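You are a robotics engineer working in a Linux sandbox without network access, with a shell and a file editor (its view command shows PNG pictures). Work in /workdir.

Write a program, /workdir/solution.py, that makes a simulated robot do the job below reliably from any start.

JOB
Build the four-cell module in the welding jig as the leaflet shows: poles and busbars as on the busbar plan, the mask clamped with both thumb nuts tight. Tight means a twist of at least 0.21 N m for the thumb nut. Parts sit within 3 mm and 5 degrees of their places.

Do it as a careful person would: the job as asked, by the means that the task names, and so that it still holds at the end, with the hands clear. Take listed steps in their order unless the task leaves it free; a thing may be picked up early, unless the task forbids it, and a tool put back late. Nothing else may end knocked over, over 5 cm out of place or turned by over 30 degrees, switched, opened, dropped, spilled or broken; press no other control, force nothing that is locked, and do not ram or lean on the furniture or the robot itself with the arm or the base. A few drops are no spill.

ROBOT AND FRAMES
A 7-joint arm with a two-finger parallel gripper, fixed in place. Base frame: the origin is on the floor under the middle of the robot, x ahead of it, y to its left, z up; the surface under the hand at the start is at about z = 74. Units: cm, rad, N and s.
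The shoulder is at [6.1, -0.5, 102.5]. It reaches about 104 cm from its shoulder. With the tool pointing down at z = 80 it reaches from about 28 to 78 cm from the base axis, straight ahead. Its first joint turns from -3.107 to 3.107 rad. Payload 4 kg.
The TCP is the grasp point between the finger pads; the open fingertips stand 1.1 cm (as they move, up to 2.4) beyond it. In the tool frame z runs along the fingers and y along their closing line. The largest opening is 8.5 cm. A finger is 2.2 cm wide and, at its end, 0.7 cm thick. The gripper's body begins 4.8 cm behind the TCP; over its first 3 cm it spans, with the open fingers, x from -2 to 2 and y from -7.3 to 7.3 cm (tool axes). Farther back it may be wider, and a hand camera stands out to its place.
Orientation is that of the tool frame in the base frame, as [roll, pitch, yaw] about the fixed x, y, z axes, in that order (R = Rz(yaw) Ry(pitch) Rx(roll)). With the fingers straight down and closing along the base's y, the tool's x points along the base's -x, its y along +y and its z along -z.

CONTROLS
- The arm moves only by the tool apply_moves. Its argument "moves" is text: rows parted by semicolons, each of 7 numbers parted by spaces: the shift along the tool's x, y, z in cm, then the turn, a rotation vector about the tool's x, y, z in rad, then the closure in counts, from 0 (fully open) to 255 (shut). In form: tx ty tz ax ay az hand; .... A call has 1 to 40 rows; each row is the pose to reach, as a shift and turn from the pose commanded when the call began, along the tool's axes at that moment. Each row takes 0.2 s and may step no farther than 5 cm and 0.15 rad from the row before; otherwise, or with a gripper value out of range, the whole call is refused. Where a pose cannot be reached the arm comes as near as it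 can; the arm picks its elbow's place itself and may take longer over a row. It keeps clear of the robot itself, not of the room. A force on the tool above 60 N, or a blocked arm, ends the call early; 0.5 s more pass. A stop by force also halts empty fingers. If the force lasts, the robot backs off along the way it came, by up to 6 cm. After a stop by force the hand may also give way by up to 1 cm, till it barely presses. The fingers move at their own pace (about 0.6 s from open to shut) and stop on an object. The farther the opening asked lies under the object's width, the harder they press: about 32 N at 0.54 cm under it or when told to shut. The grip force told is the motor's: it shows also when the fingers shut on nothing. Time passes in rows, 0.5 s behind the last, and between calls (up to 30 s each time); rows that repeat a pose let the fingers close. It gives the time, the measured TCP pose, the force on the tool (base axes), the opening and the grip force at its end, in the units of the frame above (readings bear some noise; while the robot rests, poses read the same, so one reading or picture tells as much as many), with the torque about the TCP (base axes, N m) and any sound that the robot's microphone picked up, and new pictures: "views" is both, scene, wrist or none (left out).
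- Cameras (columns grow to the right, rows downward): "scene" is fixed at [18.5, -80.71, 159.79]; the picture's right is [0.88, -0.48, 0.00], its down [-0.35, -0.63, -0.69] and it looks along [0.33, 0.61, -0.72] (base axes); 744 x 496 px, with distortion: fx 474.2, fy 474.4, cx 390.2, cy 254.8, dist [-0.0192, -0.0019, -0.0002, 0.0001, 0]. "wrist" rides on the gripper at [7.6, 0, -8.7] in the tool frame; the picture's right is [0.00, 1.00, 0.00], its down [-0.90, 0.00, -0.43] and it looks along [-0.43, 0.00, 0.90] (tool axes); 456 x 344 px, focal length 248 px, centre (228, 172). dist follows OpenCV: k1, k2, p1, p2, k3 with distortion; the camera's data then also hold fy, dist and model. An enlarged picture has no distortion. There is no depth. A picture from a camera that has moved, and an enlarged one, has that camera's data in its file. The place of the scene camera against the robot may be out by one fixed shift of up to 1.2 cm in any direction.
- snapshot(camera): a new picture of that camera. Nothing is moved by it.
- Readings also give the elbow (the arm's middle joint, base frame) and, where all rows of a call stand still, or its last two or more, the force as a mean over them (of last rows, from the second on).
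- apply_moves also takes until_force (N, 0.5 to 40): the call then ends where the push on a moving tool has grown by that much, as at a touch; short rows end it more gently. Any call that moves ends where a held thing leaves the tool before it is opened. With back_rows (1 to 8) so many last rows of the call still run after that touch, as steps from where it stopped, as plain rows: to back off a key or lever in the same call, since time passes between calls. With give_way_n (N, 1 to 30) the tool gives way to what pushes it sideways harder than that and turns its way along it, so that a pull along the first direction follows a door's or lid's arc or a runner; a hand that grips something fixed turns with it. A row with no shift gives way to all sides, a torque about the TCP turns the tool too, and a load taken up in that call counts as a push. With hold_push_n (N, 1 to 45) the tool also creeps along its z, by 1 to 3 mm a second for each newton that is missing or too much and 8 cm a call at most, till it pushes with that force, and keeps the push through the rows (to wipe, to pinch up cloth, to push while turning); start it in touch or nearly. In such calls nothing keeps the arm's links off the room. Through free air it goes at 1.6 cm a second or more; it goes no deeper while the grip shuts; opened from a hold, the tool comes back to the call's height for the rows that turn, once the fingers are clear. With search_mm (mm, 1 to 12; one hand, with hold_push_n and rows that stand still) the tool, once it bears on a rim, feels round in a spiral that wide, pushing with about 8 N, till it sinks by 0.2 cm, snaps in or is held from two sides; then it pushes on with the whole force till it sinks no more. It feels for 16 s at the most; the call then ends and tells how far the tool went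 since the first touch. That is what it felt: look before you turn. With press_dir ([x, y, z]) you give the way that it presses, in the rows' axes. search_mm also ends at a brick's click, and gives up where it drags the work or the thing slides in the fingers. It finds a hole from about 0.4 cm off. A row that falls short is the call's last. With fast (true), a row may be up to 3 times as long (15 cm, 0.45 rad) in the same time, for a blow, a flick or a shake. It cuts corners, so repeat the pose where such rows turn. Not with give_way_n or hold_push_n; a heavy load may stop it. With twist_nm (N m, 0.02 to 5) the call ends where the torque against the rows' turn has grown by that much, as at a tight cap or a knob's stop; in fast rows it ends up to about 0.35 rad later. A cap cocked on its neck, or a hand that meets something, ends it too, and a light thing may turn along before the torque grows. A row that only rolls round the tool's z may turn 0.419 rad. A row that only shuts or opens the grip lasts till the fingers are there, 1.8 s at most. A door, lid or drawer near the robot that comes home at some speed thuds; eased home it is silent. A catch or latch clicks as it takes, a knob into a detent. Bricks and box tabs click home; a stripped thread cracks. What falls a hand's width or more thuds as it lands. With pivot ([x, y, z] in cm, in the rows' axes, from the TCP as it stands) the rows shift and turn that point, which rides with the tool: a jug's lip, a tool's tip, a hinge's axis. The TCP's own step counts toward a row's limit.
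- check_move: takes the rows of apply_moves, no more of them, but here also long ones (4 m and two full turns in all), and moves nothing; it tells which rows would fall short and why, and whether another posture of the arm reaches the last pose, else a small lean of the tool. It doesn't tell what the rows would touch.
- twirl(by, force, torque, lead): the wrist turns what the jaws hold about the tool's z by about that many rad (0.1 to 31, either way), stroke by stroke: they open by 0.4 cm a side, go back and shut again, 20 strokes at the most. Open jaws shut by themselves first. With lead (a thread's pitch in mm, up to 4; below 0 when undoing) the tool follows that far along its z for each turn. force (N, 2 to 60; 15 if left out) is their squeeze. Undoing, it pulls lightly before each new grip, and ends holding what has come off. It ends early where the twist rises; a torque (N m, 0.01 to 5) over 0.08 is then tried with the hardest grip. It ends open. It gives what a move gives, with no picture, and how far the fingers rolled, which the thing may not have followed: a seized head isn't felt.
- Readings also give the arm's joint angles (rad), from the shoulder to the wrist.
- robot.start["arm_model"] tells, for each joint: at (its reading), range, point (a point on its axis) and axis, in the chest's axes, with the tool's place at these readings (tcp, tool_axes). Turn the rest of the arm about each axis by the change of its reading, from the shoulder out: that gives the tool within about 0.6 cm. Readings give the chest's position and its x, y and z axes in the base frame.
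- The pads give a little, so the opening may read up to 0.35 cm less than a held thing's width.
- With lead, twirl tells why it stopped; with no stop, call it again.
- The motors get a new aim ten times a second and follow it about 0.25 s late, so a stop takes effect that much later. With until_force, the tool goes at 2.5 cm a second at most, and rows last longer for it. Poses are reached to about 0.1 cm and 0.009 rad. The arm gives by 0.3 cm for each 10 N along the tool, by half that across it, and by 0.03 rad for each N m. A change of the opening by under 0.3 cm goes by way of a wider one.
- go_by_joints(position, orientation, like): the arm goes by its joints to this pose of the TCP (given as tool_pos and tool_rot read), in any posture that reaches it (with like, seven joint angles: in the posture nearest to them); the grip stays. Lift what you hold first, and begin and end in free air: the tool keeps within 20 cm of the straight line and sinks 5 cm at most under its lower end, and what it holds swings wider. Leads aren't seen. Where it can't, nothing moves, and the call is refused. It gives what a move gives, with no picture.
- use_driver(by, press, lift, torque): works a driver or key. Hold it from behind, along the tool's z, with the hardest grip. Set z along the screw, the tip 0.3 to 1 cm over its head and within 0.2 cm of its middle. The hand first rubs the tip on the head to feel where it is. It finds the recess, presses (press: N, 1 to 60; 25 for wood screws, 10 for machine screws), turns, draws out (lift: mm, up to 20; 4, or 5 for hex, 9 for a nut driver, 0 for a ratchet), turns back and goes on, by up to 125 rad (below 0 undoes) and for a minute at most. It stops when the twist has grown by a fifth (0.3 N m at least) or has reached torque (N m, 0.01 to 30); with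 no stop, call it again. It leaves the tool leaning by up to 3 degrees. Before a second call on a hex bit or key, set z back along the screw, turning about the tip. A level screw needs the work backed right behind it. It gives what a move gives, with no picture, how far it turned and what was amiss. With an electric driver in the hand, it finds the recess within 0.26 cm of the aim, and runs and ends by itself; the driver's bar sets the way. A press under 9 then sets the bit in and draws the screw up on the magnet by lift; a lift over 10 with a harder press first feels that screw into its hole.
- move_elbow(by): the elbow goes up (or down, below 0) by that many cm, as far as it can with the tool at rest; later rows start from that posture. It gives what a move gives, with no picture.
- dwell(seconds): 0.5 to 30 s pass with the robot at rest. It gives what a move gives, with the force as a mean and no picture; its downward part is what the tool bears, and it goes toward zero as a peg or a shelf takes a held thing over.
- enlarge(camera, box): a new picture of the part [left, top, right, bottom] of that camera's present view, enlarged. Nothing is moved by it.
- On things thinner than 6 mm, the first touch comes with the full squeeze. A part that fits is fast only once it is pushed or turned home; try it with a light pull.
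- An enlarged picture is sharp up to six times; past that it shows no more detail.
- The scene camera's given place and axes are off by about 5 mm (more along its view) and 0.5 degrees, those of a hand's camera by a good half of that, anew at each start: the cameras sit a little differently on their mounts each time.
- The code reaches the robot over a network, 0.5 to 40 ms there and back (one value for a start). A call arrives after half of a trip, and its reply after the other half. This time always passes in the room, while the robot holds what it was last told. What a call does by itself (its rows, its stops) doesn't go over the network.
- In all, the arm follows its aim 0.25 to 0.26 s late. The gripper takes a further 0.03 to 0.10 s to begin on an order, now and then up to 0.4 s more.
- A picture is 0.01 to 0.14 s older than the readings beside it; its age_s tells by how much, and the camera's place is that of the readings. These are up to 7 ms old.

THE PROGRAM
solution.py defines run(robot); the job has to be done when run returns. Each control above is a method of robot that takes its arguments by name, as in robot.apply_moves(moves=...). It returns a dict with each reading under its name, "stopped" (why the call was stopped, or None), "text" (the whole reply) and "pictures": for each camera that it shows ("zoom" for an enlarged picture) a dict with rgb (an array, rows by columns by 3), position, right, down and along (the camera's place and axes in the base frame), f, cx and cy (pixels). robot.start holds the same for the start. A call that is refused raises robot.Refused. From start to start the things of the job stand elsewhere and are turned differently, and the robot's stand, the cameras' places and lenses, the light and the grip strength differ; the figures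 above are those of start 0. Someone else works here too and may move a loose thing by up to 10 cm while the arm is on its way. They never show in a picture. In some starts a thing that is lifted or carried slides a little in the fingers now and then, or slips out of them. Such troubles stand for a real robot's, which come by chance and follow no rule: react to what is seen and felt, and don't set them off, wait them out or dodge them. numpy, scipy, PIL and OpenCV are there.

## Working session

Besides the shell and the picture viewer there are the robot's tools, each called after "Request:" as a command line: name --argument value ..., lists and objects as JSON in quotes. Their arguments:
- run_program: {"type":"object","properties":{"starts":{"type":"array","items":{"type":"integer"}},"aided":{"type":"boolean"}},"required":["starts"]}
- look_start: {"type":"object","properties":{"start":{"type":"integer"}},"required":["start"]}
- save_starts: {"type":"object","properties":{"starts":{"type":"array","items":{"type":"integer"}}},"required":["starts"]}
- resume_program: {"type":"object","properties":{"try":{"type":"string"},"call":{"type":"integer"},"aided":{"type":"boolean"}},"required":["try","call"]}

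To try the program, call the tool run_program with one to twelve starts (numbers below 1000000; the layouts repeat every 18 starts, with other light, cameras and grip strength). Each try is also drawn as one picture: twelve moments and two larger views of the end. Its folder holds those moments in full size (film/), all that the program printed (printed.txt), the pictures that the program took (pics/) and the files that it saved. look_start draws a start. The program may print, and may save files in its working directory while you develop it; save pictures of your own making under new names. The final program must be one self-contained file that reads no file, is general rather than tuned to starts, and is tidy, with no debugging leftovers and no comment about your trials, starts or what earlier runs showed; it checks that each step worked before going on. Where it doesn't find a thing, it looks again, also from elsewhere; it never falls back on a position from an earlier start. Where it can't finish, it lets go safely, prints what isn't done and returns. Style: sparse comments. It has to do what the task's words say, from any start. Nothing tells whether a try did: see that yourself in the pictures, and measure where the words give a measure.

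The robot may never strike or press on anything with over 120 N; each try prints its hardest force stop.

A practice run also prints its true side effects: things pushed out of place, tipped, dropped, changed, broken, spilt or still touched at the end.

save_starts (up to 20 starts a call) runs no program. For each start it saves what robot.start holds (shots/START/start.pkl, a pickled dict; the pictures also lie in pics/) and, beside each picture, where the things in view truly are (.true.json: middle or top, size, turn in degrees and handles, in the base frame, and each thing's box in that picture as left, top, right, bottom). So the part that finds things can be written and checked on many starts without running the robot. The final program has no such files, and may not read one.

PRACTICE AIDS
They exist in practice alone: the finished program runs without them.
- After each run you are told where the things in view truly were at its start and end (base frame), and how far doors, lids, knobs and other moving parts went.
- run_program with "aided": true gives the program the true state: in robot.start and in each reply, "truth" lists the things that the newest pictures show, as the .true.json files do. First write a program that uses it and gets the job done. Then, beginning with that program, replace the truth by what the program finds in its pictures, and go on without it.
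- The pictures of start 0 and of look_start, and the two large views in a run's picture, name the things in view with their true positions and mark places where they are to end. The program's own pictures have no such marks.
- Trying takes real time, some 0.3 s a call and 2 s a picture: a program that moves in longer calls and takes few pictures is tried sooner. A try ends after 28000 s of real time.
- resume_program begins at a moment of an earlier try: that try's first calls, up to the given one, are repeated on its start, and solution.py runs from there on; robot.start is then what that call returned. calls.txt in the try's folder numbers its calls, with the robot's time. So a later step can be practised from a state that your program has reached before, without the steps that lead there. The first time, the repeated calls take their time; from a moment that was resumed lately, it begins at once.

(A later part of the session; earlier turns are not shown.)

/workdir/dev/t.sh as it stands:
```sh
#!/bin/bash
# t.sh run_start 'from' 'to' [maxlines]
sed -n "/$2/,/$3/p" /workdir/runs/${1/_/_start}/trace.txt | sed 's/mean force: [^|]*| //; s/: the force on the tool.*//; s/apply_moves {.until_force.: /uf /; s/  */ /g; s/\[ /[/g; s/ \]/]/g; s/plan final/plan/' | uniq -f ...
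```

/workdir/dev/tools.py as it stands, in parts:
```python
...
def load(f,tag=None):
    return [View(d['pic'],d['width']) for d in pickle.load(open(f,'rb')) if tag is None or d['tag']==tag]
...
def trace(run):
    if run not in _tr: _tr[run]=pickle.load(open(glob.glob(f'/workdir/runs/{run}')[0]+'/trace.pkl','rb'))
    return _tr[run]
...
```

```bash
cd /workdir/dev; sed -n 1,80p h_plan.py; cat tools.py | head -130
```

```text
# ---------------------------------------------------------------- choosing a grip

Grip = collections.namedtuple("Grip", "T width")
Pick = collections.namedtuple("Pick", "grip opening run merit")

# The grip in which a part is fitted: the fingertips' height on it, the closing direction and the width.
FITTING = {CELL: (7.6, EY, 5.4), PLATE: (7.6, EY, 6.2), SEPARATOR: (7.6, EX, 0.3), COVER: (-0.15, EY, 5.4),
           MASK: (0.8, EY, 5.4), NUT: (0.3, EY, 2.72), LINK: (0.12, EY, 1.8), RED_BAR: (0.12, EY, 1.8),
           BLACK_BAR: (0.12, EY, 1.8)}
MAX_LEAN = 1.1


def make_grip(tip, approach, closing, width):
    return Grip(pose(tip - tip_reach(width) * approach, axes(approach, closing)), width)


@functools.cache
def fitting_grips(shape):
    height, closing, width = FITTING[shape]
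    turns = np.arange(0, 2 * PI - 0.01, PI / 12 if shape is NUT else PI)
    shifts = (0, 1.5, -1.5, 3, -3) if shape in (COVER, MASK) else (0,)
    slants = (0, 0.2, -0.2, 0.4, -0.4) if shape in (PLATE, COVER, MASK) else (0,)
    heights = (height, 0) if shape is COVER else (height,)
    grips = [make_grip(np.array([x, 0, z + 1.1 * abs(slant)]) + 1.5 * slant * EX * (shape is PLATE),
                       np.sin(slant) * EX - np.cos(slant) * EZ, rot(turn * EZ) @ closing, width)
             for turn, x, z, slant in itertools.product(turns, shifts, heights, slants)]
    if shape is SEPARATOR:
        # One that has fallen over is taken by its long edges, with the hand aslant.
        for face, side, slant, beyond in itertools.product((EX, -EX), (EY, -EY), (0.75, 0.95), (0.2, 0.8)):
            tip = 8.8 * EZ + (beyond - 1.1 * np.sin(slant)) * face
            grips.append(make_grip(tip, np.cos(slant) * face - np.sin(slant) * EZ, side, 6.2))
    return grips


@functools.cache
def turning_grips(shape):
    """Grips from all sides, for a part that has to be set down anew before it can be fitted."""
    size = shape.high - shape.low
    if shape is NUT:
        holds = [(heading(angle), size[0], 1.14 * EZ) for angle in np.arange(0, PI, PI / 12)]
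        holds.append((EZ, size[2], 0.84 * EZ))
    elif shape in BUSBARS:
        holds = [(EX, size[0], 0.1 * EZ), (EY, size[1], 0.45 * EZ)]
    elif shape in (COVER, MASK):
        holds = [(EY, size[1], np.array([x, 0, shape.blocks[0, 2]])) for x in (0, 3, -3, 6, -6)]
    else:
        holds = [(axis, axis @ size, height * EZ) for axis in (EX, EY) for height in (8.6, 7.0, 5.5, 3.5)]
    grips = []
    for (closing, width, centre), side, beyond in itertools.product(holds, (1, -1), (1.2, 0.7, 0.2, -0.1, -0.5)):
        for angle in np.arange(0, 2 * PI - 0.01, PI / 16):
            approach = rot(angle * closing) @ (EX if closing[2] else -EZ)
            if beyond > -0.2 or np.abs(approach).max() < 0.9 and shape.radius > 5:
                grips.append(make_grip(centre + beyond * approach, approach, side * closing, width))
    return grips


@functools.cache
def skew_grips(shape):
    """Grips on two opposite edges of a part that lies flat and is too far off for the hand to stand square."""
    if shape not in (COVER, MASK, CELL, PLATE):
        return []
    centre, half = shape.blocks[0, :3], shape.blocks[0, 3:6]
    along, through = (EX, EZ) if shape in (COVER, MASK) else (EZ, EX)
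    grips = []
    for skew, slant, shift, face in itertools.product((0.12, -0.12, 0.2, -0.2, 0.27, -0.27, 0.34, -0.34),
                                                      np.arange(-3, 4) * 0.2, np.arange(-2, 3) * 0.25, (1, -1)):
        closing, inward = (rot(skew * along) @ axis for axis in (EY, face * through))
        edge = np.sign(closing) * half * (1 - along)
        upper = -edge * np.sign(face * through @ edge) @ inward
        for bite, side in itertools.product((0.9, 0.5), (1, -1)):
            width = 2 * edge @ closing - max(-2 * upper - bite, 0) * np.tan(abs(skew))
            tip = centre + shift * half * along + (upper + bite - 1.1 * abs(np.sin(slant))) * inward
            grips.append(make_grip(tip, np.cos(slant) * inward + np.sin(slant) * along, side * closing, width))
    return grips


class Planner(Mover):
    """Decides how a part is gripped and where it is carried to."""
import sys,pickle,importlib.util,glob
import numpy as np,cv2
np.set_printoptions(suppress=True,precision=3,linewidth=170)
src=''.join(open(f).read() for f in sorted(glob.glob('/workdir/dev/[a-w]_*.py')))
open('/tmp/lib_all.py','w').write(src)
sys.path.insert(0,'/tmp')
from lib_all import *
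import lib_all
def load(f,tag=None):
    return [View(d['pic'],d['width']) for d in pickle.load(open(f,'rb')) if tag is None or d['tag']==tag]
def ortho(v,c,w,h,res=0.03,u=-EY,up=EX,grid=1.0):
    # picture: right=u, up=up, centred at c
    a=(np.arange(int(w/res))+.5)*res-w/2; b=h/2-(np.arange(int(h/res))+.5)*res
    P=np.array(c,float)+a[None,:,None]*u+b[:,None,None]*up
    px,_=v.project(P); im=sample(v.rgb,px).copy(); im[~v.inside(px,0)]=0
    if grid:
        for k in np.arange(-int(w/2/grid),int(w/2/grid)+1):
            x=int((k*grid+w/2)/res); cv2.line(im,(x,0),(x,8 if k%5 else 16),(255,255,0),1)
        for k in np.arange(-int(h/2/grid),int(h/2/grid)+1):
            y=int((h/2-k*grid)/res); cv2.line(im,(0,y),(8 if k%5 else 16,y),(255,255,0),1)
    return im
def show(ims,cols=3,f='/tmp/a.png',sc=1):
    ims=[cv2.resize(i,None,fx=sc,fy=sc,interpolation=cv2.INTER_AREA if sc<1 else cv2.INTER_CUBIC) if sc!=1 else i for i in ims]
    w=max(i.shape[1] for i in ims);h=max(i.shape[0] for i in ims)
    M=np.zeros((h*(-(-len(ims)//cols)),w*cols,3),np.uint8)
    for k,i in enumerate(ims): M[k//cols*h:k//cols*h+i.shape[0],k%cols*w:k%cols*w+i.shape[1]]=i
    cv2.imwrite(f,M[...,::-1])
def draw(v,bodies,scene=(),sc=2,crop=None):
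    im=cv2.resize(v.rgb,None,fx=sc,fy=sc,interpolation=cv2.INTER_CUBIC)
    for b in bodies:
        e=Edges(b,v,list(scene)+[x for x in bodies if x not in scene],0.12)
        if not e.count: continue
        _,m,l=e.misses(0.06)
        for p,n,k in zip(e.pixels,e.normal,l):
            t=np.array([n[1],-n[0]])*1.5; c=(p+.5)*sc-.5
            cv2.line(im,tuple(((c-t)*16).astype(int)),tuple(((c+t)*16).astype(int)),(0,255,0) if k>.4 else (255,0,255),1,cv2.LINE_AA,4)
    return im
def fit_dims(make,P,free,body,views,scene=(),reaches=(0.4,0.25,0.15,0.1,0.1),slack=LEVEL,others=(),calibrate=False):
    P=dict(P); anchor=body.T.copy()
    for reach in reaches:
        body.shape=make(**P)
        if calibrate: fit([body]+list(others),views,scene,(reach,),slack,calibrate=True)
        E=[e for e in (Edges(body,v,scene,reach) for v in views) if e.count]
        D=[]
        for e in E:
            T=body.seen_from(e.view); base=outline(body.shape,T,e.view.eye)[0]
            D.append(np.stack([(outline(make(**{**P,k:P[k]+1e-5}),T,e.view.eye)[0]-base)[e.index]/1e-5 for k in free],2) if len(E)<4 else None) if len(E)<4 else None
        if len(E)>=4:
            sh=[make(**{**P,k:P[k]+1e-5}) for k in free]; D=[]
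            for e in E:
                T=body.seen_from(e.view); base=outline(body.shape,T,e.view.eye)[0]
                D.append(np.stack([(outline(s,T,e.view.eye)[0]-base)[e.index]/1e-5 for s in sh],2))
        for tol in reach*np.array([.7,.45,.3,.25,.25]):
            st=np.r_[slack**-2.,np.full(len(free),4.)]; H=np.diag(st); g=st*np.r_[offset(body.T,anchor,body.shape.middle),np.zeros(len(free))]
            ms=[]
            for e,d in zip(E,D):
                w,m,l=e.misses(tol); pull=e.pull(w); T=body.seen_from(e.view)
                fr=e.view.tool[:3,:3] if body.held else np.eye(3)
                J=np.hstack([pull@fr,np.cross(w-apply(T,body.shape.middle),pull)@fr,np.einsum('ni,nik->nk',pull@T[:3,:3],d)])
                W=e.weight*l**2/(.06**2+e.scale**2); H+=J.T@(J*W[:,None]); g+=J.T@(W*m); ms+=list(m[l>.3])
            s=-np.linalg.solve(H,g)
            body.T=shifted(turned(body.T,s[3:6],body.middle),s[:3])
            for k,x in zip(free,s[6:]): P[k]+=x
            for e,d in zip(E,D): e.points=e.points+d@s[6:]
    body.shape=make(**P); sd=np.sqrt(np.diag(np.linalg.inv(H)))[6:]
    print(', '.join(f'{k}={P[k]:.3f}({x:.3f})' for k,x in zip(free,sd)),'| rms %.3f n %d/%d'%(np.sqrt(np.mean(np.square(ms))),len(ms),sum(e.count for e in E)),body.T[:3,3],np.degrees(rotvec(body.T[:3,:3])))
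    return P
ALL={s.name:s for s in (TABLE,JIG,RACK,TRAY,LEAFLET,PLAN,CELL,PLATE,SEPARATOR,COVER,MASK,NUT,LINK,RED_BAR,BLACK_BAR)}
ALL.update({'flat cell':CELL,'insulating cover':COVER,'welding mask':MASK})
Z=lambda d:rot(np.radians(d)*EZ)
def world(k):
    View.fix,View.gain,border,L=pickle.load(open(f'/workdir/dev/world{k}.pkl','rb'))
    B=Bench(); B.border=border; B.fixtures=[]
    for n,T,s in L:
        b=Body(ALL[n],T); b.score=s; (B.loose if b.shape in STOCK else B.fixtures).append(b)
    B.table,B.jig,B.tray,B.rack=B.fixtures[:4]
    return B
def around(vs,p,r=9,n=6,px=200):
    out=[]
    for v in vs:
        u,d=v.project(np.array(p,float))
        if v.inside(u,0):
            h=r/d*v.f; M=np.array([[px/2/h,0,px/2-u[0]*px/2/h],[0,px/2/h,px/2-u[1]*px/2/h]]); out.append(cv2.warpAffine(v.rgb,M,(px,px),flags=cv2.INTER_CUBIC))
    return (out+[np.zeros((px,px,3),np.uint8)]*n)[:n]
def mkbody(t):
    b=Body(ALL[t[0]],t[1].copy(),t[2]); b.score=t[3]; b.width=t[4]; return b
def mkbench(s):
    View.fix,View.gain=s['fix'],s['gain']
    B=Bench(); B.border=s['border']; B.fixtures,B.loose,B.mounted=([mkbody(t) for t in s[k]] for k in ('fixtures','loose','mounted'))
    if len(B.fixtures)>3: B.table,B.jig,B.tray,B.rack=B.fixtures[:4]
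    return B,(s['held'] and mkbody(s['held']))
_tr={}
def trace(run):
    if run not in _tr: _tr[run]=pickle.load(open(glob.glob(f'/workdir/runs/{run}')[0]+'/trace.pkl','rb'))
    return _tr[run]
def tv(run,n):
    """view, bench, held at call n"""
    d=[v for v in trace(run)['views'] if v['n']>=n][0]
    pic=dict(d['pic']); pic['rgb']=cv2.imdecode(np.frombuffer(pic['rgb'],np.uint8),1)
    return (View(pic,d['width']),)+mkbench(d['state'])
def over(run,n,sc=1.3,plain=False):
    v,B,h=tv(run,n); bs=[b for b in B.scene() if b.shape is not TABLE]+([h] if h else [])
    im=draw(v,[] if plain else bs,bs,sc); cv2.putText(im,str(n),(3,15),0,.5,(255,255,0),1); return im
def topmap(B,extra=(),sc=4.2):
    im=np.full((int(85*sc),int(130*sc),3),255,np.uint8)
    px=lambda p:np.round(np.stack([(65-p[...,1])*sc,(100-p[...,0])*sc],-1)*16).astype(np.int32)
    cv2.polylines(im,[px(B.border)],True,(0,150,0),1,cv2.LINE_AA,4)
    for r in (72,):
        cv2.polylines(im,[px(np.array([[6.1,-.5,0]+r*heading(a) for a in np.linspace(-1.2,1.2,50)]))],False,(255,0,0),1,cv2.LINE_AA,4)
    C={CELL:(0,0,255),PLATE:(0,0,0),COVER:(255,120,0),NUT:(200,160,0),MASK:(150,0,150),RED_BAR:(255,0,0)}
    for b in B.scene()[1:]+list(extra):
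        for k in b.shape.blocks:
            P=apply(b.T,k[:3]+k[3:6]*np.array(list(itertools.product((1,-1),repeat=3))))
            cv2.polylines(im,[cv2.convexHull(px(P))],True,C.get(b.shape,(130,130,130)),1,cv2.LINE_AA,4)
    return im
```

```bash
cd /workdir/dev; python -c "
import pickle,glob,numpy as np
np.set_printoptions(suppress=True,precision=2,linewidth=200)
for f in sorted(glob.glob('/workdir/shots/*/start.pkl'),key=lambda f:int(f.split('/')[3])):
    s=pickle.load(open(f,'rb')); print(f.split('/')[3],s['joint angles'],s['tool_pos'],s['tool_rot'],s['elbow'],s['chest position'])
for f in sorted(glob.glob('/workdir/runs/018*/trace.pkl')):
    t=pickle.load(open(f,'rb')); print(f.split('/')[3],t['start']['arm_model']['at'])
print(t['start']['arm_model'])
"; for k in 36 37 40 41 42; do echo == $k; grep -E "SHORT|blocked" ../runs/018_start$k/trace.txt | grep -v TROUBLE | head -4 | cut -c1-520; done
```

```text
0 [0.094, 0.279, 0.581, 1.477, -0.154, 1.431, -2.651] [45.71, -13.54, 107.45] [-3.141, 0.0, -3.14] [17.96, 0.78, 142.65] [-0.01, 0.02, 102.48]
1 [-0.916, 0.208, 0.016, 1.428, -0.003, 1.504, -2.208] [30.11, -32.01, 110.65] [3.142, 0.0, -3.142] [10.93, -7.12, 143.56] [0.0, -0.01, 102.49]
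2 [0.257, 0.169, 0.78, 1.543, -0.12, 1.478, -2.613] [40.86, -13.99, 109.95] [-3.141, 0.0, 3.142] [13.31, 1.21, 143.91] [0.0, 0.01, 102.48]
3 [-1.141, 0.234, 0.007, 1.56, -0.002, 1.347, -1.993] [22.75, -36.78, 105.5] [3.142, 0.0, 3.142] [9.71, -9.18, 143.33] [0.0, -0.01, 102.48]
4 [-0.009, 0.237, 0.618, 1.445, -0.136, 1.503, -2.517] [42.08, -18.5, 110.12] [-3.141, 0.0, 3.142] [16.15, -0.64, 143.43] [-0.01, -0.0, 102.47]
5 [0.766, 0.559, 1.621, 1.491, -0.56, 1.665, -2.337] [45.43, -7.2, 109.5] [3.142, 0.0, -3.14] [23.23, 15.04, 137.85] [0.0, 0.0, 102.46]
6 [-0.855, 0.049, 0.04, 1.532, -0.002, 1.56, -2.246] [27.15, -26.03, 113.22] [-3.142, 0.0, -3.142] [6.93, -2.05, 144.64] [0.01, 0.0, 102.47]
7 [0.529, 0.183, 0.791, 1.403, -0.129, 1.607, -2.892] [44.0, -3.61, 113.91] [-3.141, 0.0, -3.142] [13.58, 3.68, 143.54] [-0.01, -0.0, 102.49]
8 [-0.442, 0.351, -1.025, 1.325, 0.298, 1.625, 2.604] [44.91, 9.95, 113.16] [3.14, 0.002, 3.141] [18.01, -6.58, 142.43] [0.01, -0.0, 102.48]
9 [-0.047, 0.283, -0.721, 1.581, 0.19, 1.349, 2.447] [40.47, 18.97, 105.26] [3.141, 0.0, -3.141] [17.16, -1.03, 143.32] [-0.01, 0.01, 102.47]
10 [-0.298, 0.234, 0.457, 1.332, -0.103, 1.599, -2.398] [39.04, -24.27, 113.22] [-3.141, 0.0, 3.141] [15.42, -3.47, 143.21] [0.02, -0.0, 102.49]
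11 [0.155, 0.129, 0.707, 1.548, -0.084, 1.496, -2.588] [38.92, -15.66, 110.76] [3.142, 0.0, -3.141] [11.9, 0.07, 144.3] [0.01, -0.0, 102.47]
12 [-0.302, 0.23, 0.403, 1.302, -0.089, 1.627, -2.45] [39.88, -22.94, 114.15] [3.142, 0.0, -3.141] [14.97, -3.69, 143.52] [0.01, 0.01, 102.48]
13 [0.065, 0.244, 0.665, 1.499, -0.152, 1.449, -2.538] [42.68, -17.14, 108.36] [3.141, 0.0, -3.14] [16.72, -0.14, 143.52] [0.02, 0.01, 102.49]
14 [-0.379, 0.456, 0.457, 1.178, -0.195, 1.55, -2.344] [45.65, -29.5, 108.42] [-3.141, 0.0, -3.141] [23.05, -7.6, 140.3] [-0.01, -0.01, 102.48]
15 [-0.415, 0.305, -1.089, 1.478, 0.271, 1.518, 2.475] [41.02, 14.27, 110.37] [-3.142, 0.002, -3.14] [16.78, -5.43, 142.79] [-0.01, 0.01, 102.48]
16 [0.857, 0.585, 1.653, 1.51, -0.585, 1.667, -2.395] [45.84, -3.7, 108.94] [3.141, 0.0, -3.14] [22.32, 17.1, 137.44] [-0.01, 0.01, 102.49]
17 [-1.169, 0.084, 0.014, 1.555, -0.002, 1.503, -1.958] [19.39, -32.24, 111.34] [-3.142, 0.0, -3.141] [6.69, -3.56, 144.31] [0.0, 0.0, 102.5]
19 [-0.826, 0.67, -1.463, 1.47, 0.667, 1.581, 2.543] [48.29, -1.41, 105.66] [3.142, 0.002, -3.141] [22.46, -19.74, 135.81] [0.01, 0.02, 102.49]
24 [0.005, 0.499, -0.667, 1.121, 0.3, 1.614, 2.546] [51.39, 17.59, 110.21] [-3.141, 0.0, 3.142] [25.73, -0.39, 139.84] [0.01, -0.03, 102.5]
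28 [0.428, 0.255, -0.255, 1.395, 0.063, 1.499, 2.463] [39.71, 24.07, 110.1] [3.142, 0.0, 3.142] [15.73, 3.78, 142.93] [0.0, 0.01, 102.47]
34 [0.084, 0.314, 0.538, 1.368, -0.159, 1.501, -2.698] [47.94, -12.36, 109.18] [3.141, 0.0, -3.142] [19.2, 0.14, 142.38] [-0.01, -0.01, 102.46]
1000 [-0.351, 0.239, 0.449, 1.398, -0.103, 1.527, -2.349] [37.93, -25.98, 110.94] [3.142, 0.0, -3.14] [15.33, -4.09, 143.25] [0.01, -0.01, 102.5]
1001 [0.777, 0.557, 1.63, 1.47, -0.56, 1.688, -2.349] [45.48, -6.74, 110.27] [-3.142, 0.0, -3.14] [23.27, 15.29, 138.1] [0.01, 0.01, 102.49]
018_start36 [-0.08063, 0.22777, 0.52587, 1.40516, -0.11362, 1.53868, -2.54242]
018_start37 [-0.14678, 0.32044, -0.80233, 1.43658, 0.22916, 1.47952, 2.49146]
018_start38 [-0.43581, 0.31119, -1.10567, 1.4392, 0.27786, 1.5584, 2.48971]
018_start40 [0.39357, 0.22567, 0.68888, 1.38981, -0.14242, 1.57551, -2.8592]
018_start41 [-0.25499, 0.33022, -0.91438, 1.38806, 0.26093, 1.54828, 2.5035]
018_start42 [0.21974, 0.22567, 0.58538, 1.48981, -0.12479, 1.46328, -2.77403]
018_start43 [2.1574, -0.63635, 1.3844, 1.55247, 0.62971, 1.69489, 2.41449]
018_start44 [0.19338, 0.23736, 0.58713, 1.55736, -0.13299, 1.38701, -2.73598]
018_start45 [0.26354, 0.02601, -0.21136, 1.4762, 0.00541, 1.64009, 2.66739]
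018_start47 [0.76969, 0.04189, -0.01972, 1.5591, 0.0007, 1.54043, 2.35253]
018_start48 [0.2899, 0.19705, 0.67457, 1.36921, -0.12287, 1.6174, -2.77176]
018_start51 [0.08919, 0.22934, 0.55519, 1.50098, -0.12113, 1.44548, -2.67192]
{'at': [0.08919, 0.22934, 0.55519, 1.50098, -0.12113, 1.44548, -2.67192], 'range': [[-3.05433, 3.05433], [-2.19911, 2.19911], [-3.05433, 3.05433], [0.03491, 2.53073], [-3.05433, 3.05433], [-2.04204, 2.04204], [-3.05433, 3.05433]], 'point': [[6.0, 0.0, -12.84], [6.05, -0.54, 0.0], [10.87, -0.74, 20.49], [15.91, 0.25, 40.9], [34.63, -8.53, 38.22], [44.02, -13.27, 36.9], [44.03, -13.25, 20.15]], 'axis': [[0.0, 0.0, 1.0], [-0.0891, 0.996, 0.0], [-0.2265, -0.0203, -0.9738], [0.4355, 0.8922, -0.1198], [-0.8849, 0.4487, 0.1249], [0.4523, 0.8919, 0.0001], [-0.0002, 0.0, 1.0]], 'slides': [False, False, False, False, False, False, False], 'tcp': [44.03, -13.26, 5.95], 'tool_axes': [[-1.0, -0.0004, -0.0002], [-0.0004, 1.0, 0.0], [0.0002, 0.0, -1.0]]}
== 36
1049.2 #505   SHORT 24 [ 46.46 -15.17  80.81] r[ 129.4 -113.5   12.7] got [ 49.62 -62.62  83.68] r[ 100.7 -137.5   10.5] [-0.885, 1.395, 0.77, 0.023, -0.602, 1.613, -0.96] elbow: [31.53, -32.56, 109.27] | out of reach, approached as far as the arm can: row 3 (row 3: joint 4 at its end (1 is at the shoulder); short by 2.3 cm and 0.0 rad) | joints allow a turn about the tool's z of: [2.094, -4.014]
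1051.6 #506     SHORT 23 [ 46.46 -15.17  80.81] r[ 129.4 -113.5   12.7] got [ 49.83 -61.36  89.28] r[ 100.8 -137.5   11.1] [-0.867, 1.314, 0.853, 0.033, -0.681, 1.681, -0.955] elbow: [32.03, -31.6, 112.86] | out of reach, approached as far as the arm can: row 3 (row 3: joint 4 at its end (1 is at the shoulder); short by 1.2 cm and 0.0 rad) | joints allow a turn about the tool's z of: [2.094, -4.014]
1053.7 #507     SHORT 23 [ 46.46 -15.17  80.81] r[ 129.4 -113.5   12.7] got [ 49.83 -60.49  92.47] r[ 100.7 -137.6   11.6] [-0.859, 1.269, 0.908, 0.031, -0.733, 1.723, -0.956] elbow: [31.81, -30.74, 114.58] | out of reach, approached as far as the arm can: row 3 (row 3: joint 4 at its end (1 is at the shoulder); short by 3.3 cm and 0.0 rad) | joints allow a turn about the tool's z of: [2.094, -4.014]
1055.5 #508     SHORT 22 [ 46.46 -15.17  80.81] r[ 129.4 -113.5   12.7] got [ 49.83 -59.94  94.67] r[ 100.8 -137.6   12.2] [-0.852, 1.237, 0.923, 0.035, -0.745, 1.745, -0.955] elbow: [31.56, -30.6, 116.0] | out of reach, approached as far as the arm can: row 2 (row 2: joint 4 at its end (1 is at the shoulder); short by 1.2 cm and 0.0 rad) | joints allow a turn about the tool's z of: [2.094, -4.014]
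== 37
 972.7 #557    SHORT 18 [52.37 45.13 96.79] r[111.2 123.4  -3.4] got [53.58 43.78 96.93] r[116.  122.3  -2.4] [0.654, 1.021, -0.744, 0.614, 0.806, 1.71, 0.588] mean force: [9.81, -18.99, 0.17] | elbow: [34.66, 21.1, 124.66]
 978.0 #559   SHORT 13 [54.14 38.9  90.13] r[-176.6  -34.8   -0. ] got [53.39 39.92 90.21] r[173.1  39.1   0.9] [0.463, 0.96, -0.679, 0.962, 0.592, 1.4, -0.579] mean force: [-0.12, 0.12, 0.0] | elbow: [36.8, 14.67, 126.81]
 997.3 #571    SHORT 18 [52.37 45.13 96.79] r[111.2 123.4  -3.4] got [53.67 43.78 96.88] r[116.4 121.8  -2.3] [0.661, 1.019, -0.712, 0.609, 0.782, 1.705, 0.59] mean force: [10.66, -19.77, 0.4] | elbow: [34.38, 20.99, 124.86]
1002.5 #573   SHORT 13 [54.14 38.9  90.13] r[-176.6  -34.8   -0. ] got [53.15 39.97 90.23] r[173.   39.2   0.6] [0.489, 0.941, -0.604, 0.967, 0.525, 1.382, -0.55] mean force: [-0.04, 0.04, 0.02] | elbow: [36.44, 15.28, 127.35]
== 40
 547.8 #337   apply_moves {} [60.12 34.83 95.61] F [0.2 0.7 0.5] w 7.78 joints allow a turn about the tool's z of: [1.745, -4.712] | the wrist leant on something, up to 44 N | hardest press of base, trunk or arm so far: 41 N | stops so far: 1 | stopped in row 12: the arm was blocked (hand on something outside); the commanded pose is now the measured one
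 549.9 #338   apply_moves {} [61.32 32.45 96.98] F [-0.2  0.  -0.3] w 7.78 joints allow a turn about the tool's z of: [1.745, -4.887] | the wrist leant on something, up to 88 N | hardest press of base, trunk or arm so far: 87 N | stops so far: 2 | stopped in row 4: the arm was blocked (hand on something outside); the commanded pose is now the measured one
 552.0 #339   apply_moves {} [61.73 30.7  97.87] F [-0.7  0.6 -0.2] w 7.78 joints allow a turn about the tool's z of: [1.571, -4.887] | the wrist leant on something, up to 63 N | hardest press of base, trunk or arm so far: 87 N | stops so far: 3 | stopped in row 4: the arm was blocked (hand on something outside); the commanded pose is now the measured one
 554.1 #340   apply_moves {} [61.7  29.74 98.36] F [-0.5 -0.2 -0.1] w 7.78 joints allow a turn about the tool's z of: [1.92, -4.887] | the wrist leant on something, up to 61 N | hardest press of base, trunk or arm so far: 87 N | stops so far: 4 | stopped in row 4: the arm was blocked (hand on something outside); the commanded pose is now the measured one
== 41
 524.5 #275   apply_moves {} [47.18 33.   95.13] F [0.4 0.4 0.6] w 7.04 joints allow a turn about the tool's z of: [5.061, -2.269] | the wrist leant on something, up to 77 N | hardest press of base, trunk or arm so far: 74 N | stops so far: 1 | stopped in row 20: the arm was blocked (hand on something outside); the commanded pose is now the measured one
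 533.7 #276   apply_moves {} [46.53 32.53 95.86] F [ 0.2 -0.1 -0.1] w 7.04 joints allow a turn about the tool's z of: [5.061, -2.269] | the wrist leant on something, up to 60 N | hardest press of base, trunk or arm so far: 74 N | stops so far: 2 | stopped in row 4: the arm was blocked (hand on something outside); the commanded pose is now the measured one
 544.2 #277   apply_moves {} [45.71 33.66 95.81] F [-0.1  0.  -0.1] w 7.04 joints allow a turn about the tool's z of: [5.061, -2.269] | the wrist leant on something, up to 22 N | hardest press of base, trunk or arm so far: 74 N | stops so far: 3 | stopped in row 3: the arm was blocked (hand on something outside); the commanded pose is now the measured one
 550.9 #278   apply_moves {} [45.79 32.46 95.83] F [-0.3 -1.1 -1.1] w 7.04 joints allow a turn about the tool's z of: [5.061, -2.443] | the wrist leant on something, up to 67 N | hardest press of base, trunk or arm so far: 74 N | stops so far: 4 | stopped in row 3: the arm was blocked (hand on something outside); the commanded pose is now the measured one
== 42
1016.6 #523   SHORT 40 [ 41.4 -15.2  94.8] r[169.6  52.   -0.1] got [ 41.02 -14.14  94.92] r[140.3  93.9  -5.6] [-3.06, -0.237, -2.674, 1.974, -3.063, -0.836, -1.644] elbow: [16.14, 2.41, 143.28] | out of reach, approached as far as the arm can: row 36 (row 36: joint 1, 5 at its end (1 is at the shoulder); short by 0.3 cm and 0.07 rad) | joints allow a turn about the tool's z of: [1.396, -4.712]
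1017.9 #524   SHORT 10 [ 41.51 -15.53  89.73] r[-176.4  -35.2    0. ] got [ 40.92 -14.07  95.49] r[146.   85.6  -5.5] [-3.03, -0.239, -2.637, 1.951, -3.075, -0.874, -1.747] elbow: [16.07, 2.61, 143.29] | out of reach, approached as far as the arm can: row 3 (row 3: joint 1, 5 at its end (1 is at the shoulder); short by 0.5 cm and 0.122 rad) | joints allow a turn about the tool's z of: [1.222, -4.712]
1019.7 #525   SHORT 32 [ 41.51 -15.53  89.73] r[  35.2 -176.5   -0.2] got [ 40.86 -14.04  95.4 ] r[160.   54.8  -2.3] [-3.054, -0.239, -2.663, 1.951, -3.072, -0.876, -2.15] elbow: [15.96, 2.4, 143.52] | out of reach, approached as far as the arm can: row 5 (row 5: joint 1, 5 at its end (1 is at the shoulder); short by 0.3 cm and 0.14 rad) | joints allow a turn about the tool's z of: [0.873, -5.236]
1021.5 #526   SHORT 29 [ 41.51 -15.53  89.73] r[  35.2 -176.5   -0.2] got [ 40.8  -13.92  95.41] r[167.4  22.2   0.1] [-3.061, -0.241, -2.683, 1.948, -3.058, -0.887, -2.564] elbow: [16.17, 2.5, 143.44] | out of reach, approached as far as the arm can: row 5 (row 5: joint 1, 5 at its end (1 is at the shoulder); short by 0.3 cm and 0.14 rad) | joints allow a turn about the tool's z of: [0.349, -5.585]
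```

View /workdir/runs/018_start41/film.png

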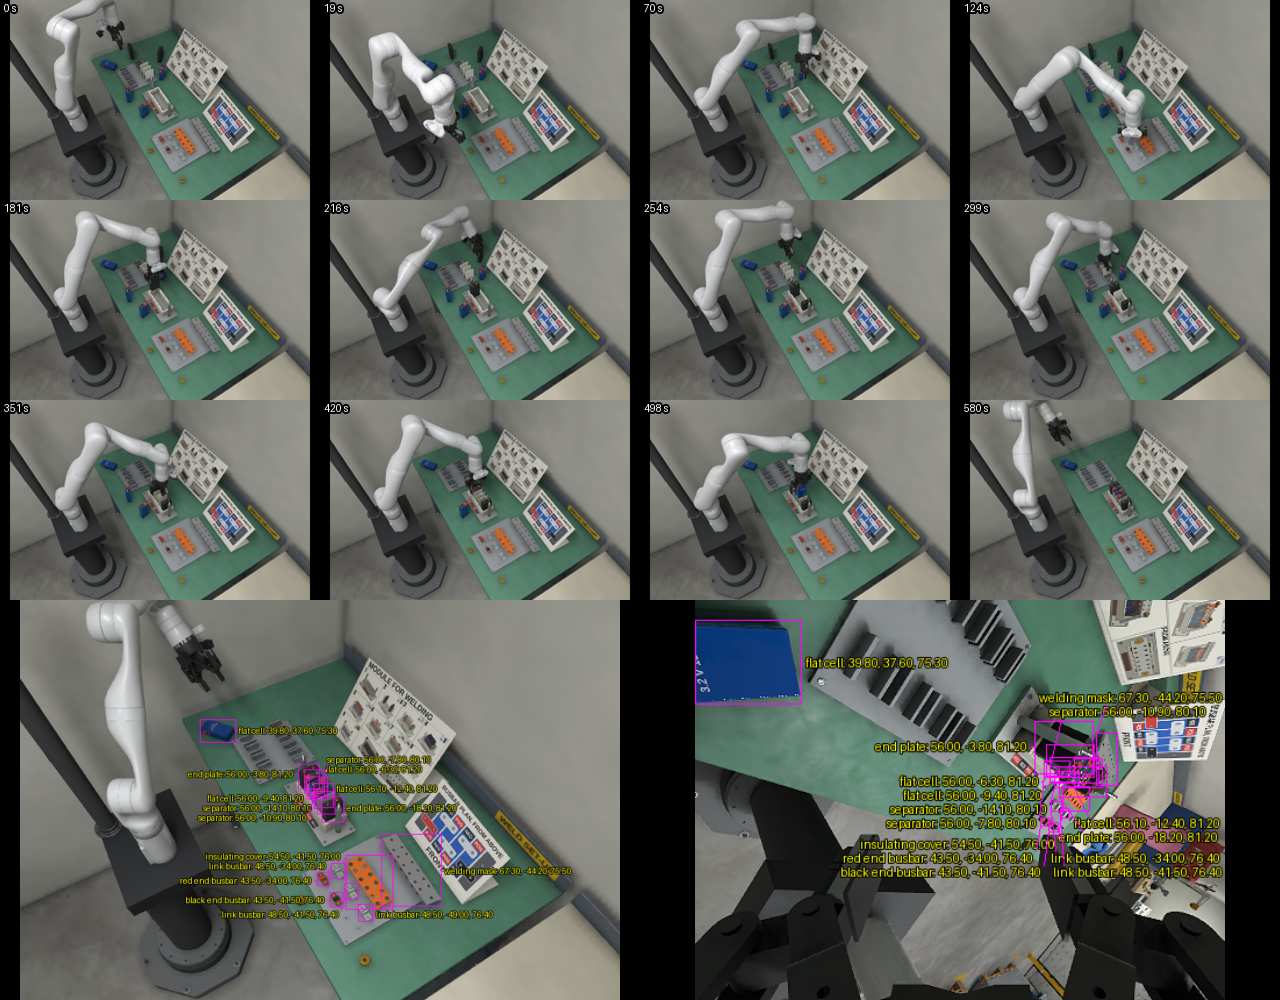

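```bash
cd /workdir/dev; W=260 ./t.sh 018_41 'STEP 8' '#276' 30; echo; W=260 ./t.sh 018_40 'STEP 4' '#338' 90; ls ../runs/018_start41/film
```

```text
 513.0 #274 STEP 8 cell
 513.0 #274 take cell[43.5 32.85 75.33] r[-95.5 47.6 95.5] 
 513.0 #274 plan False open 7.6/5.4 run 5.7 lean 0.79/0.79 spin 0.64 merit 1.93 to [41.5 39.5 73.98] r[0. 0. 90.]
 513.0 #274 plan cpu 6
 524.5 #275 apply_moves {} [47.18 33. 95.13] F [0.4 0.4 0.6] w 7.04 joints allow a turn about the tool's z of: [5.061, -2.269] | the wrist leant on something, up to 77 N | hardest press of base, trunk or arm so far: 74 N | stops so far: 1 | stopped in row 20: 
 524.5 #275 TROUBLE take the arm was stopped: stopped in row 20: the arm was blocked (hand on something outside); the commanded pose is now the measured one
 524.5 #275 recover 
 524.5 #275 STEP 8 cell
 524.5 #275 take cell[43.5 32.85 75.33] r[-95.5 47.6 95.5] 
 524.5 #275 plan False open 7.6/5.4 run 5.7 lean 0.79/0.79 spin 0.64 merit 2.13 to [41.5 39.5 73.98] r[0. 0. 90.]
 524.5 #275 plan cpu 7
 533.7 #276 apply_moves {} [46.53 32.53 95.86] F [0.2 -0.1 -0.1] w 7.04 joints allow a turn about the tool's z of: [5.061, -2.269] | the wrist leant on something, up to 60 N | hardest press of base, trunk or arm so far: 74 N | stops so far: 2 | stopped in row 
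 533.7 #276 STEP 8 cell
 533.7 #276 take cell[43.5 32.85 75.33] r[-95.5 47.6 95.5] 
 544.2 #277 STEP 8 cell
 544.2 #277 take cell[43.5 32.85 75.33] r[-95.5 47.6 95.5] 
 544.2 #277 plan False open 7.6/5.4 run 5.6 lean 0.59/0.98 spin 0.73 merit 2.89 to [41.5 39.5 73.98] r[0. 0. 112.5]
 544.2 #277 plan cpu 5
 550.9 #278 apply_moves {} [45.79 32.46 95.83] F [-0.3 -1.1 -1.1] w 7.04 joints allow a turn about the tool's z of: [5.061, -2.443] | the wrist leant on something, up to 67 N | hardest press of base, trunk or arm so far: 74 N | stops so far: 4 | stopped in row
 550.9 #278 TROUBLE take the arm was stopped: stopped in row 3: the arm was blocked (hand on something outside); the commanded pose is now the measured one
 550.9 #278 recover 
 550.9 #278 STEP 8 cell
 550.9 #278 take cell[43.5 32.85 75.33] r[-95.5 47.6 95.5] 
 550.9 #278 plan False open 7.6/5.4 run 5.7 lean 0.79/0.79 spin 0.64 merit 2.72 to [41.5 39.5 73.98] r[0. 0. 90.]
 555.3 #279 apply_moves {} [44.9 33.57 95.65] F [0.3 -0.1 -1.4] w 7.04 joints allow a turn about the tool's z of: [5.061, -2.443] | the wrist leant on something, up to 32 N | hardest press of base, trunk or arm so far: 74 N | stops so far: 5 | stopped in row 3
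 555.3 #279 TROUBLE take the arm was stopped: stopped in row 3: the arm was blocked (hand on something outside); the commanded pose is now the measured one
 555.3 #279 recover 
 555.3 #279 STEP 8 cell
 555.3 #279 take cell[43.5 32.85 75.33] r[-95.5 47.6 95.5] 
 555.3 #279 plan False open 7.6/5.4 run 5.7 lean 0.79/0.79 spin -2.50 merit 2.91 to [41.5 39.5 73.98] r[0. 0. 67.5]

 308.8 #143 STEP 4 separator
 308.8 #143 take separator[54.74 12.94 74.8] r[0.7 -3.4 87.8] 
 308.8 #143 plan True open 2.5/0.3 run 3.4 lean 0.06/0.00 spin -0.23 merit 2.47 to [51.02 -19.14 75.13] r[0. 0. 90.]
 314.1 #146 confirm separator True [54.74 12.95 74.8] r[0.9 -3.3 90.8] 0.60
 314.1 #146 confirm cell True [65.1 10.87 73.93] r[0. -0. -34.1] 0.54
 314.1 #146 plan True open 2.5/0.3 run 3.4 lean 0.05/0.00 spin -0.18 merit 2.48 to [51.02 -19.14 75.13] r[0. 0. 90.]
 319.9 #150 confirm separator True [54.73 12.74 74.78] r[0.2 -2.1 90.2] 0.77
 319.9 #150 confirm separator True [54.52 12.74 74.77] r[1.2 -1.2 90.4] 0.76
 326.7 #153 hover 
 332.1 #156 hold [0.07 -0.01 10.06] pitch -0.7 0.82 jig [0.02 -3.1 7.9] up [-0.85 -0.14] yaw 89.9 w 0.27 F [-0.1 -0.6 -0.1]
 332.1 #156 insert 
 336.6 #159 hold [0.12 -0.02 10.06] pitch -1.1 0.81 jig [0.19 -3.15 4.86] up [-0.64 0.16] yaw 89.9 w 0.27 F [2.6 -0.7 -0.8]
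 338.6 #162 hold [0.18 -0.02 10.05] pitch -1.7 0.82 jig [0.18 -3.17 4.85] up [-1.2 0.19] yaw 89.9 w 0.27 F [2.9 0. -0.5]
 344.0 #165 uf 9.0} [51.12 -19.19 86.2] F [1. 0.7 0.1] w 0.27 stopped in row 8
 344.0 #165 lowered to 1.01
 345.0 #167 hold [-0.08 -0.02 10.06] pitch 0.1 0.80 jig [-0.23 -3.08 1.] up [1.82 -0.09] yaw 90.2 w 0.27 F [2. -0.8 -0.2]
 347.1 #169 give way True
 348.3 #170 uf 9.0} [51.22 -19.21 86.22] F [0.5 1.3 0.9] w 0.27 stopped in row 2
 348.3 #170 lowered to 1.04
 349.4 #172 hold [-0.01 -0.02 10.06] pitch -0.6 0.82 jig [-0.18 -3.14 1.02] up [1.52 -0.11] yaw 90.2 w 0.27 F [0. -0.3 0.5]
 350.5 #173 give way False
 353.1 #177 hold [0.01 -0.02 10.05] pitch -0.7 0.80 jig [-0.06 -3.17 1.45] up [0.05 0.23] yaw 90.1 w 0.27 F [-0.8 0.8 -0.7]
 355.0 #180 hold [-0.08 -0.02 10.06] pitch -0.1 0.80 jig [-0.13 -3.1 1.49] up [0.56 -0.04] yaw 90.1 w 0.27 F [-1.3 -1. 0.2]
 357.4 #182 uf 10.35} [51.15 -19.16 86.19] F [-0.9 0.3 0.7] w 0.27 stopped in row 3
 357.4 #182 lowered to 1.00
 358.4 #184 hold [-0.01 -0.01 10.05] pitch -1.0 0.79 jig [0.07 -3.08 0.98] up [-1.11 -0.03] yaw 90.1 w 0.27 F [0.9 -0.2 0.1]
 359.7 #185 give way False
 362.2 #189 hold [-0.05 -0.02 10.05] pitch -0.9 0.83 jig [-0.02 -3.06 1.42] up [-0.16 0.17] yaw 90.0 w 0.27 F [-0.3 -0.1 0.7]
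 364.0 #192 hold [-0.02 -0.01 10.06] pitch -0.1 0.80 jig [0.08 -3.02 1.52] up [0.67 0.16] yaw 90.0 w 0.27 F [0.7 -0.1 0.3]
 365.6 #193 uf 11.700000000000001} [51.19 -19.05 86.23] F [-1.1 0.6 0.] w 0.27 stopped in row 3
 365.6 #193 lowered to 1.04
 366.6 #195 hold [0.02 -0.01 10.05] pitch -1.2 0.78 jig [0.08 -3.04 0.99] up [-0.36 0.29] yaw 90.0 w 0.27 F [-1.5 -2.6 0.6]
 369.1 #197 give way True
 370.4 #198 uf 11.700000000000001} [51.22 -19.09 86.2] F [0.5 0.5 1.] w 0.27 stopped in row 2
 370.4 #198 lowered to 1.02
 371.4 #200 hold [0. -0.01 10.06] pitch -0.9 0.73 jig [0.05 -3.1 0.99] up [-0.12 0.17] yaw 90.0 w 0.27 F [-0.4 -0.7 0.8]
 372.7 #201 give way False
 375.2 #205 hold [0.01 -0.02 10.06] pitch -0.4 0.75 jig [0.03 -3.19 1.5] up [0.18 0.03] yaw 90.1 w 0.27 F [1.3 1.1 -0.9]
 376.9 #206 uf 13.049999999999999} [51.16 -19.21 86.2] F [-0.3 0.3 1.1] w 0.27 stopped in row 3
 376.9 #206 lowered to 1.01
 377.9 #208 hold [0.04 -0.02 10.05] pitch -0.7 0.72 jig [0.05 -3.2 0.99] up [-0.02 0.13] yaw 90.1 w 0.27 F [0.4 0.8 0.4]
 379.0 #209 give way False
 381.6 #213 hold [0.06 -0.02 10.05] pitch -1.0 0.75 jig [0.12 -3.11 1.43] up [-0.22 0.16] yaw 90.0 w 0.27 F [-0.3 0.8 -0.3]
 382.9 #214 uf 14.4} [51.21 -19.19 86.17] F [-3. 1.4 11.6] w 0.27 
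 386.1 #216 uf 8.0} [51.19 -19.21 86.17] F [-0.6 0.1 1.1] w 0.27 stopped in row 6
 386.1 #216 lowered to 0.98
 387.2 #218 hold [0.08 -0.02 10.05] pitch -1.0 0.79 jig [0.15 -3.17 0.97] up [-0.5 -0.12] yaw 90.1 w 0.27 F [-1.1 -0.1 1.2]
 388.3 #219 give way False
 390.8 #223 hold [0.05 -0.02 10.05] pitch -0.7 0.78 jig [0. -3.16 1.46] up [0.28 -0.03] yaw 90.1 w 0.27 F [2.5 0.8 0.7]
 392.6 #226 hold [-0.11 -0.02 10.06] pitch 0.1 0.79 jig [-0.14 -3.11 1.46] up [0.52 -0.01] yaw 90.1 w 0.27 F [3. 0.4 -0.8]
 393.8 #227 uf 15.75} [51.09 -19.16 86.17] F [0. 0.3 10.9] w 0.27 
 397.0 #229 uf 8.75} [51.05 -19.14 86.19] F [3. -0.1 1.] w 0.27 stopped in row 6
 397.0 #229 lowered to 1.00
 398.1 #231 hold [-0.04 -0.02 10.05] pitch -0.6 0.77 jig [-0.09 -3.13 0.98] up [-0.06 0.25] yaw 90.1 w 0.27 F [4. -0.2 0.8]
 400.1 #233 give way True
 401.0 #234 uf 15.75} [51.12 -19.12 86.15] F [-1.3 0.2 10.3] w 0.27 
 404.2 #236 uf 8.75} [51.09 -19.08 86.16] F [-0.9 -0.2 1.] w 0.27 stopped in row 6
 404.2 #236 lowered to 0.97
 405.2 #238 hold [-0.07 -0.02 10.06] pitch -0.1 0.78 jig [-0.14 -3.08 0.97] up [0.55 0.15] yaw 90.1 w 0.27 F [3.7 -0.2 2.1]
 407.2 #240 give way True
 408.2 #241 uf 15.75} [51.12 -19.19 86.16] F [-1.5 0.4 11.7] w 0.27 
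 411.4 #243 uf 8.75} [51.16 -19.19 86.18] F [-0.6 -0.2 1.1] w 0.27 stopped in row 6
 411.4 #243 lowered to 0.99
 412.5 #245 hold [-0.04 -0.01 10.05] pitch -0.7 0.83 jig [-0.09 -3.05 0.97] up [0.32 0.18] yaw 90.1 w 0.27 F [-0.8 -0.4 -0.1]
 413.7 #246 give way False
 416.1 #250 hold [-0.13 0.01 10.05] pitch 2.0 0.72 jig [-0.12 -2.98 1.47] up [2.61 0.28] yaw 90.0 w 0.31 F [-0.7 -1.8 -0.2]
 417.9 #253 hold [-0.09 0.02 10.05] pitch 2.0 0.69 jig [0.04 -2.94 1.44] up [0.11 0.12] yaw 89.9 w 0.31 F [0.8 -4.5 -2.6]
 420.0 #255 uf 17.099999999999998} [50.94 -18.95 86.19] F [-1.1 -4.6 9.8] w 0.31 
 423.5 #257 uf 9.5} [51.07 -18.96 86.14] F [-0.7 -1.3 1.4] w 0.27 stopped in row 7
 423.5 #257 lowered to 0.96
 424.5 #259 hold [-0. -0. 10.06] pitch -0.1 0.80 jig [0.51 -3.02 0.94] up [-2.83 0.49] yaw 90.1 w 0.27 F [0.4 -1.1 -0.1]
 425.7 #260 give way False
 428.1 #264 hold [-0.16 -0.02 10.05] pitch 2.5 0.63 jig [0.18 -3.2 1.49] up [1.96 -0.01] yaw 90.2 w 0.33 F [2.4 1.4 -0.2]
 430.3 #267 hold [-0.06 -0.02 10.05] pitch 1.0 0.64 jig [0.29 -3.24 1.43] up [-2.01 -0.07] yaw 90.3 w 0.33 F [4.2 1.5 -0.6]
 432.3 #269 uf 18.45} [51.02 -19.25 86.1] F [-0.4 3.3 9.9] w 0.33 
 435.6 #271 uf 10.25} [51.05 -19.23 86.11] F [-0.5 1. 1.] w 0.27 stopped in row 6
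 435.6 #271 lowered to 0.93
 436.6 #273 hold [0.01 -0.02 10.06] pitch -0.1 0.74 jig [0.23 -3.18 0.91] up [-1.27 -0.12] yaw 90.1 w 0.27 F [0.8 1.4 1.2]
 438.8 #275 give way True
 439.7 #276 uf 18.45} [51.06 -19.22 86.12] F [-2.7 0.5 10.5] w 0.27 
 443.2 #278 uf 10.25} [51.09 -19.21 86.13] F [-0.1 0.3 0.] w 0.27 stopped in row 7
 443.2 #278 lowered to 0.95
 444.2 #280 hold [0.04 -0.02 10.05] pitch -0.3 0.69 jig [0.35 -3.17 0.91] up [-1.63 0.05] yaw 90.1 w 0.27 F [-0.6 -0.4 0.6]
 445.3 #281 give way False
 447.9 #283 TROUBLE insert the separator does not go in
 447.9 #283 recover 
 447.9 #283 put_aside
 447.9 #283 set_down 
 452.6 #286 hold [-0.14 -0.02 10.05] pitch 1.5 0.84 jig [13.27 5.55 2.67] up [1.71 -0.29] yaw 79.9 w 0.27 F [-0.1 0.2 0.1]
 456.3 #288 uf 3} [64.39 -10.48 84.91] F [0.3 -0.3 -0.6] w 0.27 stopped in row 3
00_0s.png
01_19s.png
02_70s.png
03_124s.png
04_181s.png
05_216s.png
06_254s.png
07_299s.png
08_351s.png
09_420s.png
10_498s.png
11_580s.png
```

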